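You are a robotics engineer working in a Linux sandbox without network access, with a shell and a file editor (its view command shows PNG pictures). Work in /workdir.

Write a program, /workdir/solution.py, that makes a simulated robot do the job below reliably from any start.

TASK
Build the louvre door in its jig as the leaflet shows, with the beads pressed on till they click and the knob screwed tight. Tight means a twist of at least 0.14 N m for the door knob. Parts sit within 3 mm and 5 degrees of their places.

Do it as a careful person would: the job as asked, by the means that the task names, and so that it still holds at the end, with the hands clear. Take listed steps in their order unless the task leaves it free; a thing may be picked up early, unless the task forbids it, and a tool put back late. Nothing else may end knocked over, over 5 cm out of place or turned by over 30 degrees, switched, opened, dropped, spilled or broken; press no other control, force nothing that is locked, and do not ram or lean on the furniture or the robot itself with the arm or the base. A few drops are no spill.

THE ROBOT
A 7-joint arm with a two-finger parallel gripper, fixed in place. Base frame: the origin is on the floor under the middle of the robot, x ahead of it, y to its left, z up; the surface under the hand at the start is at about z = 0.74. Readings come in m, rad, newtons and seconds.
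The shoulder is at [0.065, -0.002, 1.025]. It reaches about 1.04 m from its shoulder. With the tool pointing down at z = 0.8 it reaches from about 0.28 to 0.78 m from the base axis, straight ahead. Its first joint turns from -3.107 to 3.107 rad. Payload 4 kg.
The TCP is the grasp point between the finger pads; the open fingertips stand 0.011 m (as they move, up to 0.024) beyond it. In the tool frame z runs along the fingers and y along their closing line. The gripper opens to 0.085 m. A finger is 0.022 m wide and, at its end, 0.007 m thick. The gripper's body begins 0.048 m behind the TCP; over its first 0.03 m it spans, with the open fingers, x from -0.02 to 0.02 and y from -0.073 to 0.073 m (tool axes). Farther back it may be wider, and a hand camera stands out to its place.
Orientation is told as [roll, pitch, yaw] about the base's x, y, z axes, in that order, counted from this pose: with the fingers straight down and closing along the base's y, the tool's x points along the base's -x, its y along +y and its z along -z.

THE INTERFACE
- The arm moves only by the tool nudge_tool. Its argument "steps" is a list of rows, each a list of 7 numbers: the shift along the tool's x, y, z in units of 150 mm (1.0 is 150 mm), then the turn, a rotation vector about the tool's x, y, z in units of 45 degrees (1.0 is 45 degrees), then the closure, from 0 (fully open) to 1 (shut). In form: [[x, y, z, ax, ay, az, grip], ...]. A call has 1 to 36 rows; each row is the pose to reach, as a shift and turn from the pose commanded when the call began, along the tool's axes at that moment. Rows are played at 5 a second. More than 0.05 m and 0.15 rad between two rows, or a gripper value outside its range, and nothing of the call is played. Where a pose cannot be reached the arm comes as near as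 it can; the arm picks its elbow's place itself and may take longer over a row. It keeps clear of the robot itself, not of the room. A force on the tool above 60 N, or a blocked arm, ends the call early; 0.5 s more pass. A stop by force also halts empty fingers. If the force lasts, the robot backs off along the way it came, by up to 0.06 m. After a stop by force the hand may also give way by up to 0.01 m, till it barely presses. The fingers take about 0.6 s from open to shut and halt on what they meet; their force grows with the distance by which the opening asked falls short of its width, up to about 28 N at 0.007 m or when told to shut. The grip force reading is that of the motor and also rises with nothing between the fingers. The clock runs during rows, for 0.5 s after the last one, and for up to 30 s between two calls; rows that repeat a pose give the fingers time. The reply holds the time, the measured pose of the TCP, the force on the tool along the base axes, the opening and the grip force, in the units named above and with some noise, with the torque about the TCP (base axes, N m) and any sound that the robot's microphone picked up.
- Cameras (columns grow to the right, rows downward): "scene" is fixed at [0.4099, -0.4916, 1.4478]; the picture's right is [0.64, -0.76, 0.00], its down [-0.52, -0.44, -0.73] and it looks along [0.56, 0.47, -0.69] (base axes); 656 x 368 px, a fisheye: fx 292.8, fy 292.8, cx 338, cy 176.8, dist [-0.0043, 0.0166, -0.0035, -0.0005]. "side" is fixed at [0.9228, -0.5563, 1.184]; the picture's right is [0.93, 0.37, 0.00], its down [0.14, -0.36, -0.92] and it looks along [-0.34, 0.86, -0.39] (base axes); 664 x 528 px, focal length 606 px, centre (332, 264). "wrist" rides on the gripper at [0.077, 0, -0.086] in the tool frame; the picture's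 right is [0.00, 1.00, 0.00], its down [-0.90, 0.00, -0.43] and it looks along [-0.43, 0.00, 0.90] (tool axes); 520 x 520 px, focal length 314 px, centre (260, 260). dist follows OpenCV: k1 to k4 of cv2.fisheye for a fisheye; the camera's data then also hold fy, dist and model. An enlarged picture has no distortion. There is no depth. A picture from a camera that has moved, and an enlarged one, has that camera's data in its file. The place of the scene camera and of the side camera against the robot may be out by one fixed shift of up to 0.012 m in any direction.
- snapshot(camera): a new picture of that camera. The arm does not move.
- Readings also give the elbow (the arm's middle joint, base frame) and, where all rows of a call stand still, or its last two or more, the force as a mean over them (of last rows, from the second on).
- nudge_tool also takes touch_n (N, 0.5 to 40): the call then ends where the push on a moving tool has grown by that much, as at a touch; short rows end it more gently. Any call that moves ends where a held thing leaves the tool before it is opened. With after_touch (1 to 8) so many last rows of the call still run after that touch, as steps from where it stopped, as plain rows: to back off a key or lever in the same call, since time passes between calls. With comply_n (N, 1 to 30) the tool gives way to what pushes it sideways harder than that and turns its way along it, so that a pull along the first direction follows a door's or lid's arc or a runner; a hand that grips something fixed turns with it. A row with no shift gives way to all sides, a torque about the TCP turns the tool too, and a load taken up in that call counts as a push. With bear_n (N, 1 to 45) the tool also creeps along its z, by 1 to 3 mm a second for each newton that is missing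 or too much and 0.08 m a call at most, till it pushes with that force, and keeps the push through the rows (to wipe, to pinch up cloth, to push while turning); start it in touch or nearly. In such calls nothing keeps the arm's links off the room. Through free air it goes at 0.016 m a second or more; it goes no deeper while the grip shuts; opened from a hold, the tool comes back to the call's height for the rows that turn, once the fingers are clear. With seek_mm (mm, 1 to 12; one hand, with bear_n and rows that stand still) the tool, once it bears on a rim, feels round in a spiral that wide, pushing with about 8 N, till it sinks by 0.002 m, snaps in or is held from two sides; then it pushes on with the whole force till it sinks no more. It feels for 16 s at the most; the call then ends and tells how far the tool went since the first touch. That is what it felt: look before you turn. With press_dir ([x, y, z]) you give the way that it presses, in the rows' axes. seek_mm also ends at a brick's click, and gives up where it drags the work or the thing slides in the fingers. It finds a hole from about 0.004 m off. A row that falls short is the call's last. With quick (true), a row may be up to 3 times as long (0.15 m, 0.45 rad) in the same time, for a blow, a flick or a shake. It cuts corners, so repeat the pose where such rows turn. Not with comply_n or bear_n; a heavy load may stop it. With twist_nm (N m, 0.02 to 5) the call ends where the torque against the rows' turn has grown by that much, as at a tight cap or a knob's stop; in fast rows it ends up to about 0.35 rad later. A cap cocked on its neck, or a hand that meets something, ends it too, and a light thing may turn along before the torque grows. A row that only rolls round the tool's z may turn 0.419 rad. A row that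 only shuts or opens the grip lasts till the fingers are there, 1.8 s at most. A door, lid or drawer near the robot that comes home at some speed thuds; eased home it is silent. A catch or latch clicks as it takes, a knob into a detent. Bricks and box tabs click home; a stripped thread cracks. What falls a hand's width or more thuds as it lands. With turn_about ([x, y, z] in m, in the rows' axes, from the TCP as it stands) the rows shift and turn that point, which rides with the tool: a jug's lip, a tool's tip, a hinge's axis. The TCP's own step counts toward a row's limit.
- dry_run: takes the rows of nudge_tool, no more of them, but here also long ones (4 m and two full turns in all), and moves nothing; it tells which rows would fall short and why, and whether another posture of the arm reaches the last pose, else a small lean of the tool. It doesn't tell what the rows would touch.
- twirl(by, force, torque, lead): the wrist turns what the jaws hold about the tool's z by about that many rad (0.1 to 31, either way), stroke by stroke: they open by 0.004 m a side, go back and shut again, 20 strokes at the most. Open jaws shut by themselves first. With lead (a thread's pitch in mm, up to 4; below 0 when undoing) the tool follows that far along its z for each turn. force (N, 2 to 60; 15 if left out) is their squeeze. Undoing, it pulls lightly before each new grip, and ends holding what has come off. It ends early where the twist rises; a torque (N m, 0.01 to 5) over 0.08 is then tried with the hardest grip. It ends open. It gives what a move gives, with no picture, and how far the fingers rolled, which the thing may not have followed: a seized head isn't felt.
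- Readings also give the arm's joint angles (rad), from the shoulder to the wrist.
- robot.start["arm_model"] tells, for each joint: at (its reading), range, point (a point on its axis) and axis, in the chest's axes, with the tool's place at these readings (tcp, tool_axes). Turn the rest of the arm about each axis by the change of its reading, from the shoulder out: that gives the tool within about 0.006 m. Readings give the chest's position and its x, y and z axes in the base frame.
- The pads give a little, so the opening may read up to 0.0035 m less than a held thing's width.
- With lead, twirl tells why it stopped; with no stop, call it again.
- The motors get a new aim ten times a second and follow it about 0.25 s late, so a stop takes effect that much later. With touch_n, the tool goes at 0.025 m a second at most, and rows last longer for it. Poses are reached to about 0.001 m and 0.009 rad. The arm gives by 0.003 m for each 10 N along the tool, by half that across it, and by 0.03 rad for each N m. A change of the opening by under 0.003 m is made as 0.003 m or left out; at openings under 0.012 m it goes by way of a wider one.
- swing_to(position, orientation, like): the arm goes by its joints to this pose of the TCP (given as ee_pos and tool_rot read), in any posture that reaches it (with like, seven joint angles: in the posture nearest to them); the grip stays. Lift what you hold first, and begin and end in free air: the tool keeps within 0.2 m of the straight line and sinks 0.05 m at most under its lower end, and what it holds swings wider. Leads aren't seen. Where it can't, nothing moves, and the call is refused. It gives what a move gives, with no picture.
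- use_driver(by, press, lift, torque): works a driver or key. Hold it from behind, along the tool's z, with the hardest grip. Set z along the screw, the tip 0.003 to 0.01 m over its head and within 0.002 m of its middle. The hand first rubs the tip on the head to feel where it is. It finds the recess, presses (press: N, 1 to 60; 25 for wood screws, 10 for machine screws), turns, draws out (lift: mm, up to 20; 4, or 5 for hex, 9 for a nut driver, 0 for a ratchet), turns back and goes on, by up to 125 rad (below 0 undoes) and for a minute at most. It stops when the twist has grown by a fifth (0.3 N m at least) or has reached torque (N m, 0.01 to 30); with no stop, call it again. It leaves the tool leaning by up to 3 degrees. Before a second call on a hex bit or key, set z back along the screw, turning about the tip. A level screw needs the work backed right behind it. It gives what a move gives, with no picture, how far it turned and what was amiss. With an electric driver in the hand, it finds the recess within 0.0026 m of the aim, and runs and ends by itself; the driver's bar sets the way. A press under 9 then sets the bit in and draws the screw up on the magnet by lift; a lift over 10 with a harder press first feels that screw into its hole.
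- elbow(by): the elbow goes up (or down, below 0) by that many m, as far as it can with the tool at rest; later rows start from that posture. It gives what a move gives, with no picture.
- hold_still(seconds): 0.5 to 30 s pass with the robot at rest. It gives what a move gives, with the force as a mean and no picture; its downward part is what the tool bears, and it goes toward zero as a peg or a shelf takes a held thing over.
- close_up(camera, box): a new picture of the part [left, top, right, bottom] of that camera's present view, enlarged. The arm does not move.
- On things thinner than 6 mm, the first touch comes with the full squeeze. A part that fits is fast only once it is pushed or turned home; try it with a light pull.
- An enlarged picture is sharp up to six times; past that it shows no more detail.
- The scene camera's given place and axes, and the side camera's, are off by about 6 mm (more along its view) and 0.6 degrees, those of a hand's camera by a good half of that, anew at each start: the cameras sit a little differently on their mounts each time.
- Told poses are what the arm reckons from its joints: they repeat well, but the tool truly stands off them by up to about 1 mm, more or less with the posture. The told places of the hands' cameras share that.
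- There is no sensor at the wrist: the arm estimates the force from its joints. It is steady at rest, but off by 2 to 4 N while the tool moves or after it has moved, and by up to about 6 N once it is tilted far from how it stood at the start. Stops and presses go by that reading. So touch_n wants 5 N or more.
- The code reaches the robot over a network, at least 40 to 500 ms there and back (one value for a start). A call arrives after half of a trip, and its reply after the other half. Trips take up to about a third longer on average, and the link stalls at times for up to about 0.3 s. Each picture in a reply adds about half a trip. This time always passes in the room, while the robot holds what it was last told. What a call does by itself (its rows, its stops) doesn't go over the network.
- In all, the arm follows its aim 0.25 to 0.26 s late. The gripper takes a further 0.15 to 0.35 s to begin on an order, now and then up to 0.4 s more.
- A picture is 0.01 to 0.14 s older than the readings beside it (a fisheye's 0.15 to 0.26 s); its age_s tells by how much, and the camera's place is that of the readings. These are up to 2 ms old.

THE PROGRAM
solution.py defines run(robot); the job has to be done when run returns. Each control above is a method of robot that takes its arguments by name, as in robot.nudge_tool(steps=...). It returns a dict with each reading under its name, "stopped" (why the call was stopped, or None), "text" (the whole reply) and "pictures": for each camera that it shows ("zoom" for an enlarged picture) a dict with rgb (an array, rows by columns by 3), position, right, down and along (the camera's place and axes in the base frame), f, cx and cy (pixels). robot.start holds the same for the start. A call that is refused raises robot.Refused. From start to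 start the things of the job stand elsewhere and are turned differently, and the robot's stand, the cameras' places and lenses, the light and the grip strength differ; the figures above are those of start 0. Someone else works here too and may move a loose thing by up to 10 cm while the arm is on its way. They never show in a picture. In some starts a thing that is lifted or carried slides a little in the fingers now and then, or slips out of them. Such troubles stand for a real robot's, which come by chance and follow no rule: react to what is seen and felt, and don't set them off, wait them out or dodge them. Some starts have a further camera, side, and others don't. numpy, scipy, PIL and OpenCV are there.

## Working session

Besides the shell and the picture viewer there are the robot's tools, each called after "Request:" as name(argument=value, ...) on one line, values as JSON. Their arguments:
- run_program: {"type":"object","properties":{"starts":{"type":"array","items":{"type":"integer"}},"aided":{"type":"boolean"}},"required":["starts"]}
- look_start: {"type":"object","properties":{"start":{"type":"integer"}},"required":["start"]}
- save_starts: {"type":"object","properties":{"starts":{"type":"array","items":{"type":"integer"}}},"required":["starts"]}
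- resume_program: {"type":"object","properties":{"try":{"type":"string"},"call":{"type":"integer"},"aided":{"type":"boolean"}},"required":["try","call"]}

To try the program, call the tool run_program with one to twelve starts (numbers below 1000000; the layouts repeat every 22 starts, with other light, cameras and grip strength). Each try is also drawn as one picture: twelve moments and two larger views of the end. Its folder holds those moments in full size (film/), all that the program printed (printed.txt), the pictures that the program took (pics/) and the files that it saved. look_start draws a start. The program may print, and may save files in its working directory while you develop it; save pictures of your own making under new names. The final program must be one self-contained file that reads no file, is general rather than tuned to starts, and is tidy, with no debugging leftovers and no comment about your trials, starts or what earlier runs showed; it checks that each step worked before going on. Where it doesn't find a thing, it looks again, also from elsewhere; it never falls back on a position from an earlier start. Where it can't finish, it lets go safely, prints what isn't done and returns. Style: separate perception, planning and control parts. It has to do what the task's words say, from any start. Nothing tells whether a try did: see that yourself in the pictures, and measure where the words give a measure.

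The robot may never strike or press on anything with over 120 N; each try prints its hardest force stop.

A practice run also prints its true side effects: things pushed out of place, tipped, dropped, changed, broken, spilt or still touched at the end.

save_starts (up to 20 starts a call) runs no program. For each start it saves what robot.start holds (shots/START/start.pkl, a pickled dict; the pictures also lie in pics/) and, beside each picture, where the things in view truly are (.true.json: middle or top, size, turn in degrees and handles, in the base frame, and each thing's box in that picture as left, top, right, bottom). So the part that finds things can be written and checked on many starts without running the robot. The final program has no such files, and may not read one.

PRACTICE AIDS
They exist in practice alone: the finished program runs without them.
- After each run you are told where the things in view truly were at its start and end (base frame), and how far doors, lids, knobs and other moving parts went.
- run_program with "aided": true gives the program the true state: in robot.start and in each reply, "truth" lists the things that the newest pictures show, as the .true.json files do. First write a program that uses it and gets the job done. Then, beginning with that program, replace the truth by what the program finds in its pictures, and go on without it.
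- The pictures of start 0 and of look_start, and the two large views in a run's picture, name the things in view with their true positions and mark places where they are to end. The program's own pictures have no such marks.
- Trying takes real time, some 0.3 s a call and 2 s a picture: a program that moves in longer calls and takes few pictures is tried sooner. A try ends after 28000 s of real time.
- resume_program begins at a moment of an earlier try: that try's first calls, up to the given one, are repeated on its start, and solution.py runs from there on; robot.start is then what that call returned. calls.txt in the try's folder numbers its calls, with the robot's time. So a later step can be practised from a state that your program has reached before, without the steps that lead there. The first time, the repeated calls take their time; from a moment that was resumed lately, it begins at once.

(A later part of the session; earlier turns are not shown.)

View /workdir/tmp/a.png

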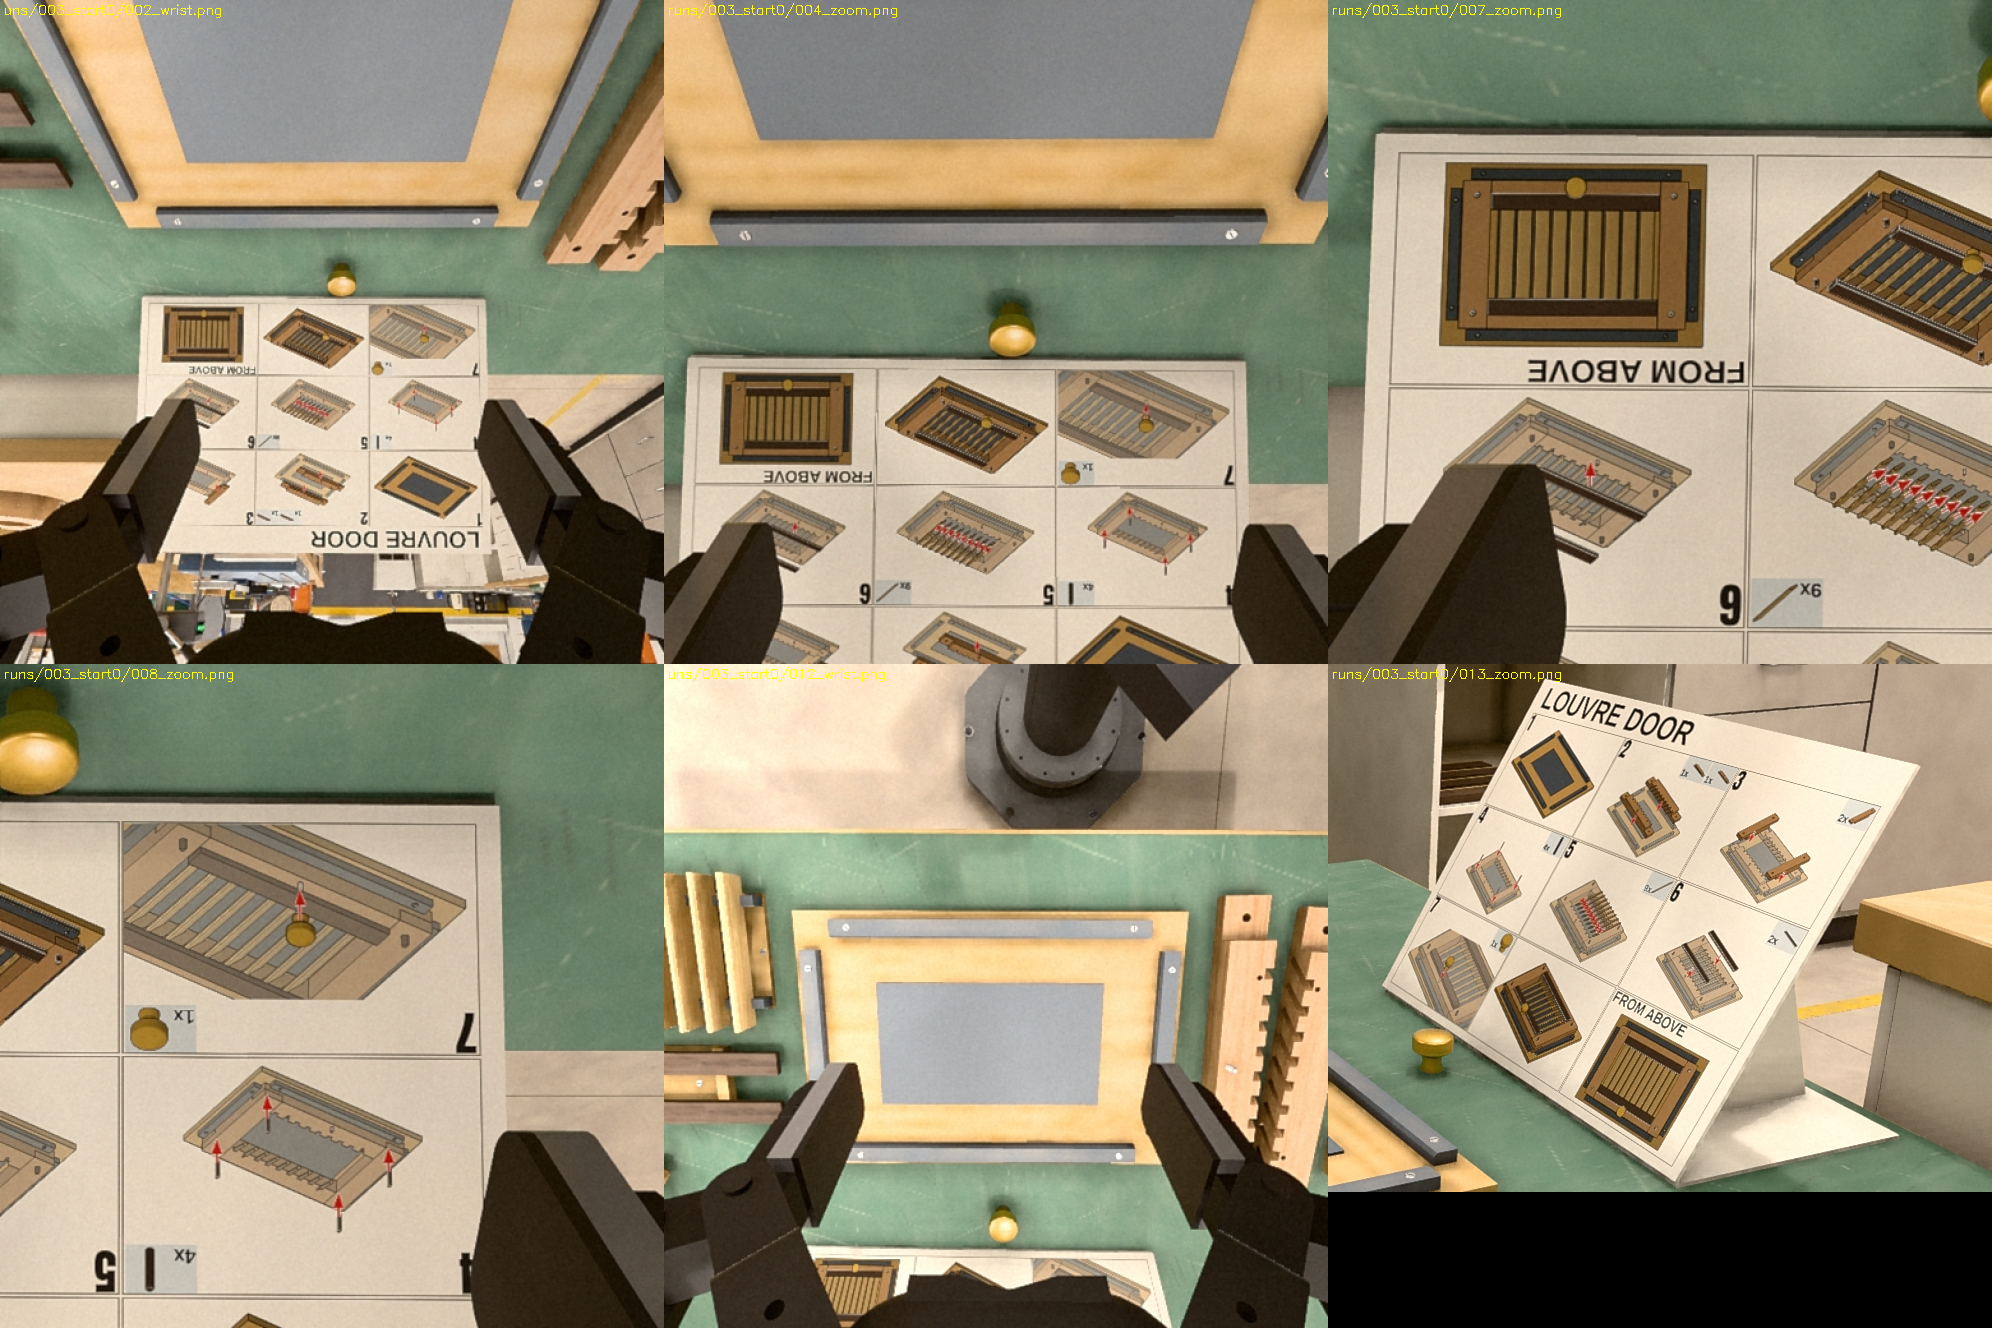

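```bash
cd /workdir; mkdir -p dev; cat > dev/lib0.py <<'E'
import numpy as np, cv2, time, pickle
from scipy.spatial.transform import Rotation as Rot
R0=np.diag([-1.,1,-1])
def rpy(R): return Rot.from_matrix(R@R0).as_euler('xyz')
def mat(r): return Rot.from_euler('xyz',r).as_matrix()@R0
def Rz(d): return Rot.from_euler('z',d,degrees=True).as_matrix()
def Ry(d): return Rot.from_euler('y',d,degrees=True).as_matrix()
def Rx(d): return Rot.from_euler('x',d,degrees=True).as_matrix()
CAM=np.array([0.077,0,-0.086])
class A:
    def __init__(s,robot):
        s.r=robot; s.last=robot.start
        s.p=np.array(s.last['ee_pos']); s.R=mat(s.last['tool_rot']); s.g=0.; s.n=0; s.log=[]
    def rows(s,p,R,g=None,step=0.045,n=None):
        d=s.R.T@(np.array(p)-s.p); rv=Rot.from_matrix(s.R.T@R).as_rotvec()
        n=n or max(1,int(np.ceil(max(np.linalg.norm(d)/step,np.linalg.norm(rv)/0.14))))
        g=s.g if g is None else g
        return [[*map(float,d*k/n/0.15),*map(float,rv*k/n/(np.pi/4)),float(g)] for k in range(1,n+1)]
    def go(s,p,R=None,g=None,step=0.045,hold=1,quiet=False,**kw):
        R=s.R if R is None else R
        rows=s.rows(p,R,g,step)
        rows=rows+[rows[-1]]*hold
        r=s.r.nudge_tool(steps=rows[:36],**kw); s.last=r
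        if g is not None: s.g=g
        e=np.array(r['ee_pos'])-p
        if r['stopped'] or np.linalg.norm(e)>0.004:
            s.p=np.array(r['ee_pos']); s.R=mat(r['tool_rot'])
        else: s.p=np.array(p,float); s.R=R
        if not quiet: print('go',np.round(p,4),'err',np.round(e*1000,1),np.round(Rot.from_matrix(mat(r['tool_rot'])@R.T).as_rotvec(),4),r['stopped'],r['force'],r['finger_gap'],r['joint angles'])
        return r
    def pic(s,name,box=None,cam='wrist'):
        if box is None: r=s.r.snapshot(camera=cam); p=r['pictures'][cam]
        else: r=s.r.close_up(camera=cam,box=[int(b) for b in box]); p=r['pictures']['zoom']
        p=dict(p); p['ee_pos']=s.last['ee_pos']; p['tool_rot']=s.last['tool_rot']; p['q']=s.last['joint angles']; p['gap']=s.last['finger_gap']
        pickle.dump(p,open(name+'.pkl','wb'))
        return p
    def look(s,target,dist,yaw,pitch):
        # pitch: tilt of the tool; camera axis passes through target
        R=Rz(yaw)@Ry(pitch)@R0
        al=R@np.array([-0.4315,0,0.9022])
        c=np.array(target)-dist*al
        return s.go(c-R@CAM,R)
E
cat dev/lib0.py > solution.py; cat >> solution.py <<'E'
def run(robot):
    a=A(robot)
    C=lambda x,y,z: Rz(45)@np.array([x,y,z])
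    a.go(C(0.5,0,1.05),Rz(45+90)@R0)
    a.go(C(0.5,-0.1,1.05),Rz(45+180)@R0)
    a.look(C(0.54,-0.13,0.75),0.40,225,25); a.pic('jig')
    for i,b in enumerate([(90,130,260,300),(260,130,430,300),(90,230,260,400),(260,230,430,400)]): a.pic('jig%d'%i,b)
    a.look(C(0.59,0.14,0.76),0.38,225,25); a.pic('st')
    for i,b in enumerate([(180,100,340,260),(180,260,340,420)]): a.pic('st%d'%i,b)
    a.look(C(0.59,0.12,0.76),0.25,135,-15); a.pic('sta')
    for i,b in enumerate([(20,140,200,320),(170,140,350,320),(320,140,500,320)]): a.pic('sta%d'%i,b)
    a.look(C(0.59,0.17,0.76),0.25,225,25); a.pic('stc')
    a.look(C(0.59,0.15,0.76),0.25,315,-10); a.pic('stb')
    for i,b in enumerate([(20,140,200,320),(170,140,350,320),(320,140,500,320)]): a.pic('stb%d'%i,b)
    a.look(C(0.705,0.26,0.76),0.25,315,-10); a.pic('peg'); a.pic('peg0',(180,180,340,340))
    a.look(C(0.61,0.383,0.76),0.25,315,0); a.pic('rail')
    a.go(C(0.5,-0.1,1.05),Rz(45+180)@R0)
    a.look(C(0.55,-0.48,0.76),0.35,225,25); a.pic('slat')
    a.look(C(0.55,-0.48,0.76),0.25,135,-15); a.pic('slata');a.pic('slata0',(160,100,420,360))
    a.look(C(0.48,-0.48,0.76),0.25,65,-25); a.pic('slatb'); a.pic('slatb0',(160,100,420,360))
    a.look(C(0.62,-0.48,0.76),0.2,65,-25); a.pic('bead'); a.pic('bead0',(160,100,420,360))
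    a.go(C(0.5,-0.1,1.05),Rz(45+20)@R0)
    a.look(C(0.86,-0.1,0.92),0.4,55,-30); a.pic('leaf')
    for i,b in enumerate([(140,170,260,290),(240,170,360,290),(140,250,260,370),(240,250,360,370),(140,90,260,210),(240,90,360,210)]): a.pic('leaf%d'%i,b)
E
```

```text
(no output)
```

Request:
run_program(starts=[0], aided=true)

```text
start 0: the program ran to its end; ended at 43 s after 50 calls; force stops 0; side effects: none; picture: runs/004_start0/film.png
truly, at the start (base frame, m): knob stile middle [0.353, 0.497, 0.761], turned 46.0 degrees; plain stile middle [0.311, 0.555, 0.755], turned 42.0 degrees; door rail middle [0.985, 0.164, 0.755], turned 101.0 degrees; door rail middle [0.16, 0.702, 0.755], turned -37.0 degrees; walnut peg middle [0.289, 0.682, 0.767], turned -135.0 degrees; walnut peg middle [0.315, 0.657, 0.767], turned -135.0 degrees; walnut peg middle [0.315, 0.708, 0.767], turned -135.0 degrees; walnut peg middle [0.34, 0.682, 0.767], turned -135.0 degrees; louvre slat middle [0.623, 0.07, 0.77], turned -45.0 degrees; louvre slat middle [0.641, 0.052, 0.77], turned -45.0 degrees; louvre slat middle [0.66, 0.033, 0.77], turned -45.0 degrees; louvre slat middle [0.678, 0.015, 0.77], turned -45.0 degrees; louvre slat middle [0.697, -0.003, 0.77], turned -45.0 degrees; louvre slat middle [0.715, -0.022, 0.77], turned -45.0 degrees; louvre slat middle [0.733, -0.04, 0.77], turned -45.0 degrees; louvre slat middle [0.752, -0.059, 0.77], turned -45.0 degrees
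truly, at the end (base frame, m): knob stile middle [0.353, 0.497, 0.761], turned 46.0 degrees; plain stile middle [0.311, 0.555, 0.755], turned 42.0 degrees; door rail middle [0.985, 0.164, 0.755], turned 101.0 degrees; door rail middle [0.16, 0.702, 0.755], turned -37.0 degrees; walnut peg middle [0.289, 0.682, 0.767], turned -135.0 degrees; walnut peg middle [0.315, 0.657, 0.767], turned -135.0 degrees; walnut peg middle [0.315, 0.708, 0.767], turned -135.0 degrees; walnut peg middle [0.34, 0.682, 0.767], turned -135.0 degrees; louvre slat middle [0.623, 0.07, 0.77], turned -45.0 degrees; louvre slat middle [0.641, 0.052, 0.77], turned -45.0 degrees; louvre slat middle [0.66, 0.033, 0.77], turned -45.0 degrees; louvre slat middle [0.678, 0.015, 0.77], turned -45.0 degrees; louvre slat middle [0.697, -0.003, 0.77], turned -45.0 degrees; louvre slat middle [0.715, -0.022, 0.77], turned -45.0 degrees; louvre slat middle [0.733, -0.04, 0.77], turned -45.0 degrees; louvre slat middle [0.752, -0.059, 0.77], turned -45.0 degrees
3536 0.3536 1.05  ] err [-27.8   5.7  -4. ] [ 0.001  -0.0017 -0.5042] None [-0.7, 1.2, -0.8] 0.0852 [0.311, 1.141, -2.032, 1.421, 1.164, 2.051, 3.06]
go [0.4243 0.2828 1.05  ] err [-99.4  76.4  -4.3] [ 1.700e-03 -2.900e-03 -2.075e+00] None [0.1, 1.7, -0.8] 0.0852 [0.311, 1.14, -2.03, 1.424, 1.162, 2.049, 3.058]
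go [0.4529 0.269  1.0395] err [-128.7   89.6    4.9] [ 0.1297  0.5045 -2.0266] None [-0.1, 1.2, -0.8] 0.0852 [0.309, 1.141, -2.03, 1.429, 1.162, 2.047, 3.061]
go [0.2972 0.4952 1.0295] err [  26.9 -136.6   15.1] [ 0.1392  0.5062 -2.0171] None [0.3, 0.6, -1.7] 0.0852 [0.307, 1.141, -2.033, 1.438, 1.166, 2.044, 3.067]
go [0.379  0.4554 0.8868] err [-54.6 -94.7 153.1] [-0.2137 -0.1358 -0.4763] None [-0.7, 0.8, -2.1] 0.0852 [0.312, 1.164, -2.051, 1.445, 1.183, 2.051, 3.065]
go [0.2751 0.5155 0.8995] err [  47.7 -154.3  139.8] [ 0.1341  0.5175 -2.0057] None [-0.3, 0.5, -2.2] 0.0852 [0.314, 1.164, -2.049, 1.45, 1.182, 2.047, 3.06]
go [0.2725 0.5619 0.8921] err [ 0.2 -0.1 -0.1] [-0.0011 -0.0067  0.0011] None [-0.3, 1.8, -1.6] 0.0852 [0.922, 1.107, -1.094, 0.97, 1.028, 1.632, 0.606]
go [0.276  0.721  0.8921] err [ -1.8 -64.6  -1.1] [ 0.0038 -0.0059  0.0026] None [-0.4, 1.0, -1.8] 0.0852 [1.323, 1.346, -0.951, 0.019, 1.108, 1.869, 1.059]
go [0.1387 0.724  0.8996] err [ 84.3 -44.3  -5.3] [-0.0664 -0.0835  0.003 ] None [-0.6, 0.9, -1.5] 0.0852 [1.372, 1.333, -0.967, 0.031, 1.058, 1.84, 0.984]
go [0.4243 0.2828 1.05  ] err [-0.4 -0.8 -0.1] [ 0.0014  0.0014 -0.0018] None [-0.9, 0.6, -0.8] 0.0852 [0.038, 0.581, -1.094, 1.363, 0.51, 1.496, -0.314]
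go [0.7071 0.0283 0.9995] err [-0.6  0.1 -0.8] [0.0016 0.0049 0.0003] None [-1.3, 0.0, -1.9] 0.0852 [-0.595, 0.915, -1.166, 1.152, 0.639, 1.134, 0.422]
go [0.7749 0.0029 0.8868] err [-19.6   6.1  29.2] [-1.000e-04 -2.113e-01  4.064e-01] None [0.0, -0.3, -0.8] 0.0852 [-0.051, 1.304, -0.726, 0.021, 0.579, 1.864, -0.367]
go [ 0.6421 -0.0788  0.8734] err [-1.   0.2  0.4] [-0.0038 -0.0002 -0.0063] None [-1.0, -0.1, 0.0] 0.0852 [-0.703, 0.89, -0.675, 1.342, 0.101, 0.948, -1.812]
go [0.7574 0.0552 0.8417] err [0.2 0.2 0.8] [-0.0013  0.0026 -0.0046] None [2.2, 0.1, -1.5] 0.0852 [-0.325, 1.093, -0.607, 0.949, 0.15, 1.014, -2.019]
go [0.4243 0.2828 1.05  ] err [0.8 0.7 0.7] [ 0.0008  0.0018 -0.0035] None [-0.7, 1.4, -1.1] 0.0852 [0.302, 0.429, -0.555, 1.363, 0.222, 1.412, -2.864]
go [0.5525 0.357  1.1103] err [1.2 0.7 0.3] [ 0.0013  0.0012 -0.0039] None [-0.2, -0.3, -1.4] 0.0852 [0.159, 0.435, -0.576, 1.302, 0.082, 0.965, -2.847]
```

```bash
cd /workdir; ls runs/004_start0 runs/004_start0/pics | head -120; ls *.pkl; head -5 runs/004_start0/printed.txt
```

```text
runs/004_start0:
bead.pkl
bead0.pkl
calls.txt
film
film.png
jig.pkl
jig0.pkl
jig1.pkl
jig2.pkl
jig3.pkl
leaf.pkl
leaf0.pkl
leaf1.pkl
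leaf2.pkl
leaf3.pkl
leaf4.pkl
leaf5.pkl
peg.pkl
peg0.pkl
pics
printed.txt
rail.pkl
slat.pkl
slata.pkl
slata0.pkl
slatb.pkl
slatb0.pkl
solution.py
st.pkl
st0.pkl
st1.pkl
sta.pkl
sta0.pkl
sta1.pkl
sta2.pkl
stb.pkl
stb0.pkl
stb1.pkl
stb2.pkl
stc.pkl

runs/004_start0/pics:
000_scene.json
000_scene.png
000_side.json
000_side.png
000_wrist.json
000_wrist.png
005_wrist.json
005_wrist.png
006_zoom.json
006_zoom.png
007_zoom.json
007_zoom.png
008_zoom.json
008_zoom.png
009_zoom.json
009_zoom.png
011_wrist.json
011_wrist.png
012_zoom.json
012_zoom.png
013_zoom.json
013_zoom.png
015_wrist.json
015_wrist.png
016_zoom.json
016_zoom.png
017_zoom.json
017_zoom.png
018_zoom.json
018_zoom.png
020_wrist.json
020_wrist.png
023_wrist.json
023_wrist.png
024_zoom.json
024_zoom.png
025_zoom.json
025_zoom.png
026_zoom.json
026_zoom.png
028_wrist.json
028_wrist.png
029_zoom.json
029_zoom.png
031_wrist.json
031_wrist.png
035_wrist.json
035_wrist.png
038_wrist.json
038_wrist.png
039_zoom.json
039_zoom.png
041_wrist.json
041_wrist.png
042_zoom.json
042_zoom.png
045_wrist.json
045_wrist.png
046_zoom.json
046_zoom.png
050_wrist.json
050_wrist.png
051_zoom.json
051_zoom.png
052_zoom.json
052_zoom.png
053_zoom.json
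053_zoom.png
054_zoom.json
054_zoom.png
055_zoom.json
055_zoom.png
056_zoom.json
056_zoom.png
go [0.3536 0.3536 1.05  ] err [-27.8   5.7  -4. ] [ 0.001  -0.0017 -0.5042] None [-0.7, 1.2, -0.8] 0.0852 [0.311, 1.141, -2.032, 1.421, 1.164, 2.051, 3.06]
go [0.4243 0.2828 1.05  ] err [-99.4  76.4  -4.3] [ 1.700e-03 -2.900e-03 -2.075e+00] None [0.1, 1.7, -0.8] 0.0852 [0.311, 1.14, -2.03, 1.424, 1.162, 2.049, 3.058]
go [0.4529 0.269  1.0395] err [-128.7   89.6    4.9] [ 0.1297  0.5045 -2.0266] None [-0.1, 1.2, -0.8] 0.0852 [0.309, 1.141, -2.03, 1.429, 1.162, 2.047, 3.061]
go [0.2972 0.4952 1.0295] err [  26.9 -136.6   15.1] [ 0.1392  0.5062 -2.0171] None [0.3, 0.6, -1.7] 0.0852 [0.307, 1.141, -2.033, 1.438, 1.166, 2.044, 3.067]
go [0.379  0.4554 0.8868] err [-54.6 -94.7 153.1] [-0.2137 -0.1358 -0.4763] None [-0.7, 0.8, -2.1] 0.0852 [0.312, 1.164, -2.051, 1.445, 1.183, 2.051, 3.065]ls: cannot access '*.pkl': No such file or directory
```

```bash
cd /workdir; cat > tmp/pm.py <<'E'
import sys,pickle,cv2,numpy as np
out,cols,W,d=sys.argv[1],int(sys.argv[2]),int(sys.argv[3]),sys.argv[4]
ims=[]
for n in sys.argv[5:]:
    flip=n.endswith('~'); n=n.rstrip('~')
    i=pickle.load(open(f'{d}/{n}.pkl','rb'))['rgb'][:,:,::-1]
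    if flip: i=i[::-1,::-1]
    i=cv2.resize(np.ascontiguousarray(i),(W,W),interpolation=cv2.INTER_CUBIC)
    cv2.putText(i,n,(3,14),0,0.5,(0,255,255),1); ims.append(i)
while len(ims)%cols: ims.append(0*ims[0])
cv2.imwrite(out,np.vstack([np.hstack(ims[k:k+cols]) for k in range(0,len(ims),cols)]))
E
python3 tmp/pm.py tmp/a.png 3 620 runs/004_start0 leaf5~ leaf4~ leaf3~ leaf2~ leaf1~ leaf0~;python3 tmp/pm.py tmp/b.png 4 500 runs/004_start0 stb stb0 stb1 stb2 peg peg0 slat slata0 slatb slatb0 bead bead0
```

```text
(no output)
```

View /workdir/tmp/a.png

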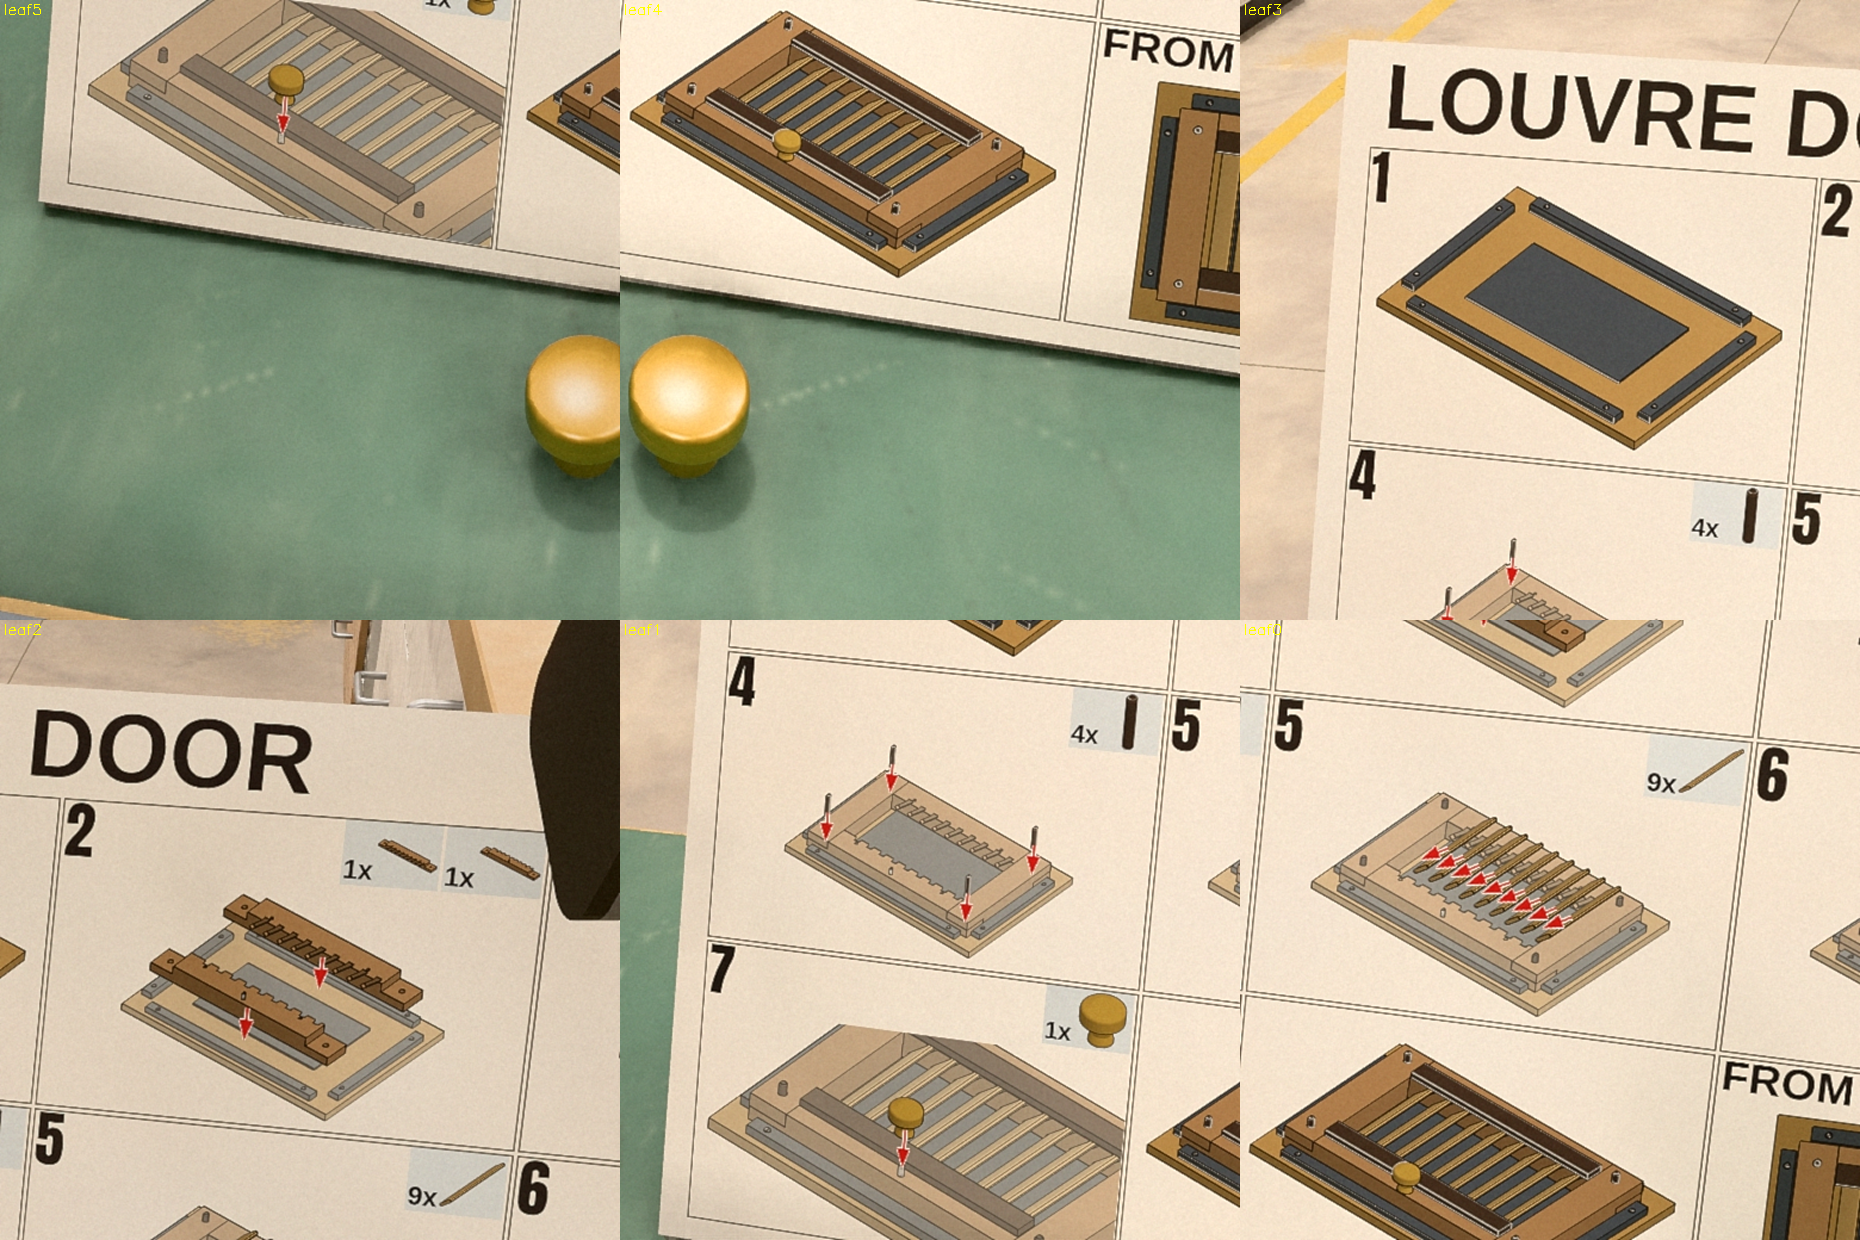

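View /workdir/tmp/b.png

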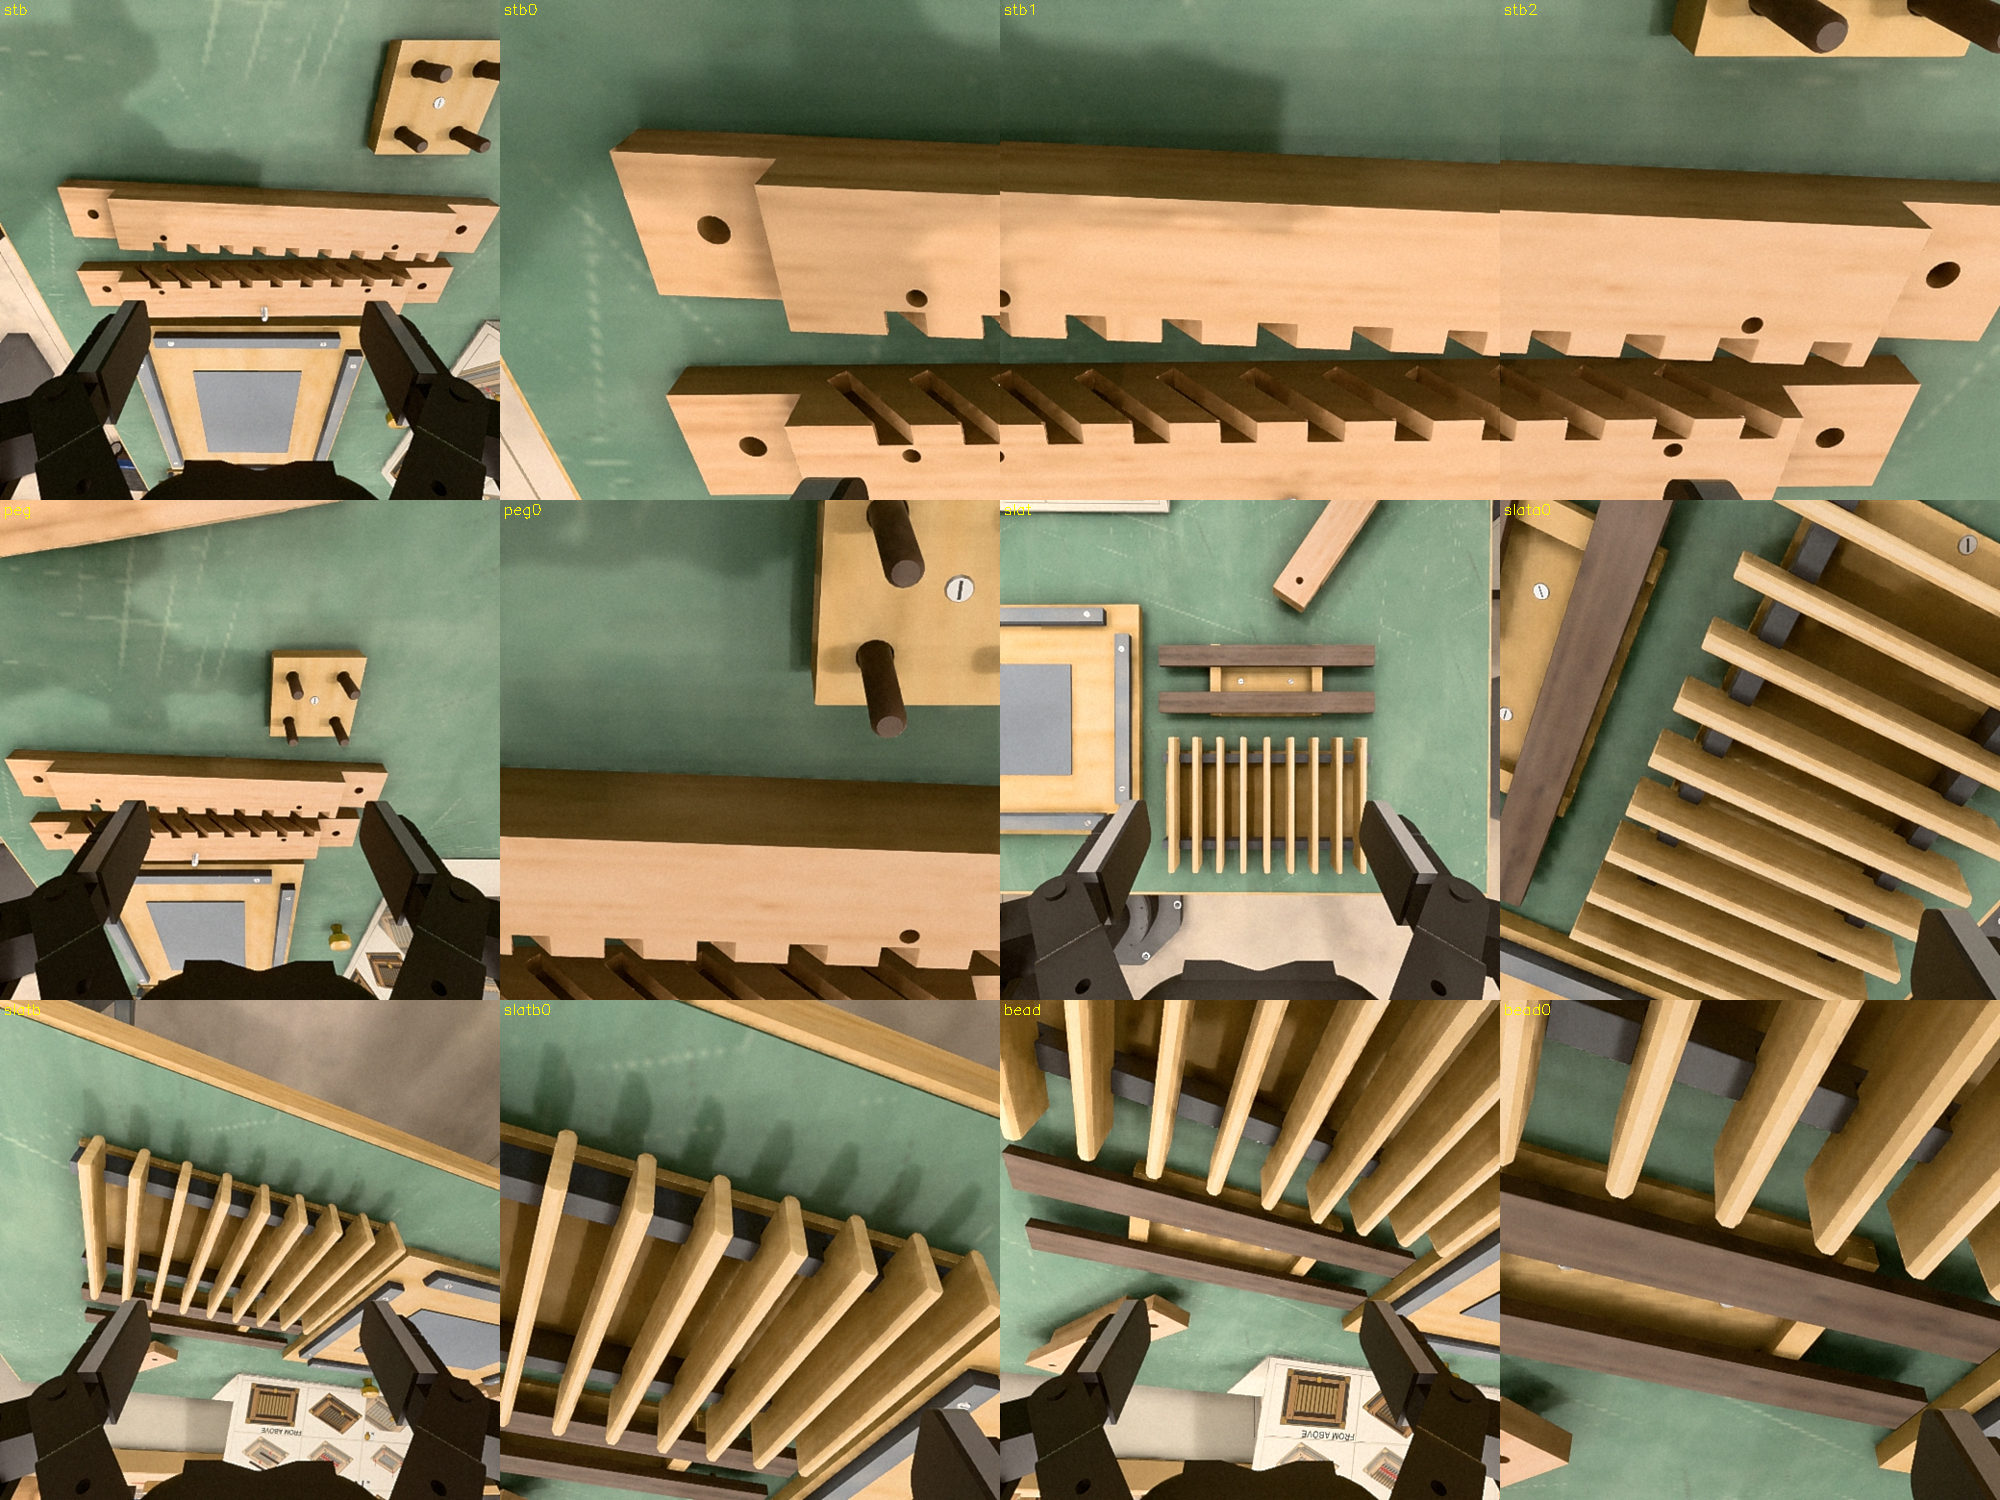

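```bash
cd /workdir; python3 - <<'E'
import pickle,numpy as np
np.set_printoptions(precision=4,suppress=True,linewidth=150)
from scipy.spatial.transform import Rotation as Rot
for s in (0,1,5,6):
    d=pickle.load(open(f'shots/{s}/start.pkl','rb')); m=d['arm_model']
    P=np.array(m['point']);Ax=np.array(m['axis']);at=np.array(m['at'])
    def fk(q):
        R=np.eye(3);t=np.zeros(3);pts=[];axs=[]
        for i in range(7):
            a=R@Ax[i];p=R@P[i]+t;pts.append(p);axs.append(a)
            r=Rot.from_rotvec(a/np.linalg.norm(a)*(q[i]-at[i])).as_matrix()
            R=r@R;t=r@(t-p)+p
        return R@np.array(m['tcp'])+t,R@np.array(m['tool_axes']).T,np.array(pts),np.array(axs)
    o=fk(np.zeros(7)); print(o[0]);print(o[1]);print(np.c_[o[2],o[3]])
    print(d['joint angles'])
    if s==0:
        for n in ('stb','peg','slat','slatb','leaf','jig'):
            p=pickle.load(open(f'runs/004_start0/{n}.pkl','rb'))
            f=fk(p['q']); print(n,f[0]+d['chest position']-p['ee_pos'])
            R=Rot.from_euler('xyz',p['tool_rot']).as_matrix()@np.diag([-1,1,-1])
            print('  cam',R.T@(p['position']-p['ee_pos']),R.T@p['right'],R.T@p['down'],R.T@p['along'])
E
```

```text
[0.0599 0.0014 1.0446]
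[[-1.      0.0002  0.    ]
 [-0.0002 -1.     -0.0001]
 [ 0.     -0.0001  1.    ]]
[[ 0.06    0.     -0.1284  0.      0.      1.    ]
 [ 0.06   -0.0053  0.      0.      1.      0.    ]
 [ 0.06   -0.0118  0.2103  0.      0.     -1.    ]
 [ 0.06   -0.0054  0.4208 -0.      1.     -0.    ]
 [ 0.0599  0.001   0.6292 -0.     -0.     -1.    ]
 [ 0.0599  0.0012  0.7351 -0.0001  1.      0.0001]
 [ 0.0599  0.0013  0.9026 -0.      0.0001 -1.    ]]
[1.161, 0.279, -0.005, 1.573, 0.002, 1.29, 1.976]
stb [ 0.0003  0.0001 -0.0004]
  cam [ 0.0774 -0.0008 -0.0861] [0.0008 1.     0.0003] [-0.9023  0.0008 -0.4312] [-0.4313  0.      0.9022]
peg [ 0.0001  0.0002 -0.0004]
  cam [ 0.0775 -0.0007 -0.0861] [ 0.0009  1.     -0.0004] [-0.9023  0.0006 -0.4311] [-0.4311  0.0006  0.9023]
slat [ 0.0002 -0.0003 -0.0004]
  cam [ 0.0759 -0.0008 -0.0865] [ 0.0006  1.0001 -0.0014] [-0.9033 -0.0001 -0.4291] [-0.4291  0.0015  0.9032]
slatb [-0.0001 -0.0004  0.0003]
  cam [ 0.0775  0.0006 -0.0864] [ 0.0016  1.     -0.    ] [-0.9029  0.0014 -0.4301] [-0.43    0.0006  0.9029]
leaf [-0.0004  0.0011 -0.0006]
  cam [ 0.0778  0.0007 -0.0861] [0.0015 1.     0.0009] [-0.9022  0.0017 -0.4312] [-0.4313 -0.0002  0.9023]
jig [0.0002 0.0003 0.0004]
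  cam [ 0.0766  0.0012 -0.0861] [0.0003 1.0001 0.0008] [-0.9028  0.0005 -0.4301] [-0.4302 -0.0006  0.9027]
[0.0601 0.0014 1.0446]
[[-1.     -0.0002  0.0001]
 [ 0.0002 -1.      0.0001]
 [ 0.0001  0.0001  1.    ]]
[[ 0.06    0.     -0.1284  0.      0.      1.    ]
 [ 0.06   -0.0054  0.      0.0001  1.      0.    ]
 [ 0.06   -0.0117  0.2103 -0.      0.     -1.    ]
 [ 0.06   -0.0054  0.4207  0.0002  1.      0.    ]
 [ 0.06    0.001   0.6292 -0.0001 -0.     -1.    ]
 [ 0.06    0.0012  0.7351  0.0002  1.     -0.0001]
 [ 0.06    0.0013  0.9026 -0.0001 -0.0001 -1.    ]]
[0.066, 0.503, 0.689, 1.408, -0.319, 1.342, -2.51]
[0.06   0.0013 1.0446]
[[-1.     -0.      0.0001]
 [ 0.     -1.     -0.    ]
 [ 0.0001 -0.      1.    ]]
[[ 0.06    0.     -0.1284  0.      0.      1.    ]
 [ 0.06   -0.0053  0.      0.0001  1.      0.    ]
 [ 0.06   -0.0118  0.2104  0.      0.     -1.    ]
 [ 0.06   -0.0054  0.4207 -0.      1.      0.    ]
 [ 0.06    0.001   0.6292  0.      0.0001 -1.    ]
 [ 0.06    0.0012  0.7351  0.      1.      0.0001]
 [ 0.06    0.0013  0.9026 -0.0001  0.     -1.    ]]
[-1.274, 0.33, 0.003, 1.435, 0.0, 1.375, -1.866]
[0.0598 0.0013 1.0445]
[[-1.      0.     -0.    ]
 [-0.0001 -1.     -0.0001]
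 [-0.     -0.0001  1.    ]]
[[ 0.06    0.     -0.1284  0.      0.      1.    ]
 [ 0.06   -0.0054  0.     -0.      1.      0.    ]
 [ 0.06   -0.0117  0.2104  0.     -0.     -1.    ]
 [ 0.0599 -0.0054  0.4207 -0.      1.      0.0001]
 [ 0.0599  0.0009  0.6291  0.0001  0.0001 -1.    ]
 [ 0.0599  0.0011  0.7351 -0.0001  1.      0.0001]
 [ 0.0598  0.0012  0.9025  0.      0.0001 -1.    ]]
[-0.789, 0.85, -1.616, 1.456, 0.862, 1.682, 2.419]
```

```bash
cd /workdir; cat > dev/lib0.py <<'E'
import numpy as np, cv2, time, pickle
from scipy.spatial.transform import Rotation as Rot
np.set_printoptions(precision=4,suppress=True,linewidth=170)
R0=np.diag([-1.,1,-1])
def rpy(R): return Rot.from_matrix(R@R0).as_euler('xyz')
def mat(r): return Rot.from_euler('xyz',r).as_matrix()@R0
def Rz(d): return Rot.from_euler('z',d,degrees=True).as_matrix()
def Ry(d): return Rot.from_euler('y',d,degrees=True).as_matrix()
def Rx(d): return Rot.from_euler('x',d,degrees=True).as_matrix()
CAM=np.array([0.077,0,-0.086])
class A:
    def __init__(s,robot):
        s.r=robot; s.last=robot.start
        s.p=np.array(s.last['ee_pos']); s.R=mat(s.last['tool_rot']); s.g=0.; s.n=0; s.log=[]
    def rows(s,p,R,g=None,step=0.045,n=None):
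        d=s.R.T@(np.array(p)-s.p); rv=Rot.from_matrix(s.R.T@R).as_rotvec()
        n=n or max(1,int(np.ceil(max(np.linalg.norm(d)/step,np.linalg.norm(rv)/0.14))))
        g=s.g if g is None else g
        return [[*map(float,d*k/n/0.15),*map(float,rv*k/n/(np.pi/4)),float(g)] for k in range(1,n+1)]
    def go(s,p,R=None,g=None,step=0.045,hold=1,quiet=False,**kw):
        R=s.R if R is None else R
        rows=s.rows(p,R,g,step)
        rows=rows+[rows[-1]]*hold
        r=s.r.nudge_tool(steps=rows[:36],**kw); s.last=r
        if g is not None: s.g=g
        e=np.array(r['ee_pos'])-p
        if r['stopped'] or np.linalg.norm(e)>0.004:
            s.p=np.array(r['ee_pos']); s.R=mat(r['tool_rot'])
        else: s.p=np.array(p,float); s.R=R
        if not quiet: print('go',np.round(p,4),'err',np.round(e*1000,1),np.round(Rot.from_matrix(mat(r['tool_rot'])@R.T).as_rotvec(),4),r['stopped'],r['force'],r['finger_gap'],r['joint angles'])
        return r
    def pic(s,name,box=None,cam='wrist'):
        if box is None: r=s.r.snapshot(camera=cam); p=r['pictures'][cam]
        else: r=s.r.close_up(camera=cam,box=[int(b) for b in box]); p=r['pictures']['zoom']
        p=dict(p); p['ee_pos']=s.last['ee_pos']; p['tool_rot']=s.last['tool_rot']; p['q']=s.last['joint angles']; p['gap']=s.last['finger_gap']
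        pickle.dump(p,open(name+'.pkl','wb'))
        return p
    def look(s,target,dist,yaw,pitch,hold=5):
        R=Rz(yaw)@Ry(pitch)@R0
        al=R@np.array([-0.4315,0,0.9022])
        c=np.array(target)-dist*al
        return s.go(c-R@CAM,R,hold=hold)
E
cat dev/lib0.py > solution.py; cat >> solution.py <<'E'
def run(robot):
    t0=time.time()
    a=A(robot)
    print(robot.start['ee_pos'])
    J=np.array([0.47,-0.14,0.75])
    C=lambda x,y,z: np.array([x,y,z])
    a.go(C(0.48,-0.14,1.05),Rz(30)@R0)
    def rep(n):
        p=a.pic(n); R=mat(p['tool_rot']); print('   cam',R.T@(p['position']-p['ee_pos']),R.T@p['along'],R.T@p['right'])
    k=0
    for yaw,pitch,d in [(40,10,.36),(90,15,.36),(135,0,.36),(180,25,.36),(180,0,.33),(225,0,.36),(270,15,.36),(320,10,.36)]:
        a.look(J,d,yaw,pitch); rep('j%d'%k)
        for i,b in enumerate([(60,60,260,260),(260,60,460,260),(60,230,260,430),(260,230,460,430)]): a.pic('j%d_%d'%(k,i),b)
        k+=1
    print(time.time()-t0)
    S=C(0.49,0.14,0.76)
    for yaw,pitch,d in [(270,25,.30),(270,-15,.27),(180,15,.33),(90,-15,.27),(90,25,.3)]:
        a.look(S,d,yaw,pitch); rep('s%d'%k)
        for i,b in enumerate([(40,170,220,350),(170,170,350,350),(300,170,480,350)] if yaw!=180 else [(170,60,350,240),(170,170,350,350),(170,280,350,460)]): a.pic('s%d_%d'%(k,i),b)
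        k+=1
    a.look(C(0.521,0.35,0.76),0.25,90,0); rep('rail')
    a.look(C(0.521,0.35,0.76),0.25,180,10); rep('rail2')
    a.look(C(0.605,0.26,0.76),0.2,180,10); rep('peg'); a.pic('peg0',(180,180,340,340))
    a.look(C(0.605,0.26,0.76),0.2,90,-20); rep('peg2'); a.pic('peg20',(180,180,340,340))
    a.go(C(0.48,-0.14,1.05),Rz(160)@R0)
    a.look(C(0.45,-0.495,0.76),0.3,160,20); rep('slat')
    a.look(C(0.39,-0.495,0.76),0.25,90,10); rep('slat1')
    a.look(C(0.39,-0.495,0.77),0.25,10,-35); rep('slat2'); a.pic('slat20',(160,100,420,360))
    a.look(C(0.53,-0.495,0.76),0.25,90,10); rep('bead1')
    a.look(C(0.53,-0.495,0.76),0.25,10,-10); rep('bead2')
    print(robot.elbow(by=0.2)['text'])
    print(time.time()-t0)
E
```

```text
(no output)
```

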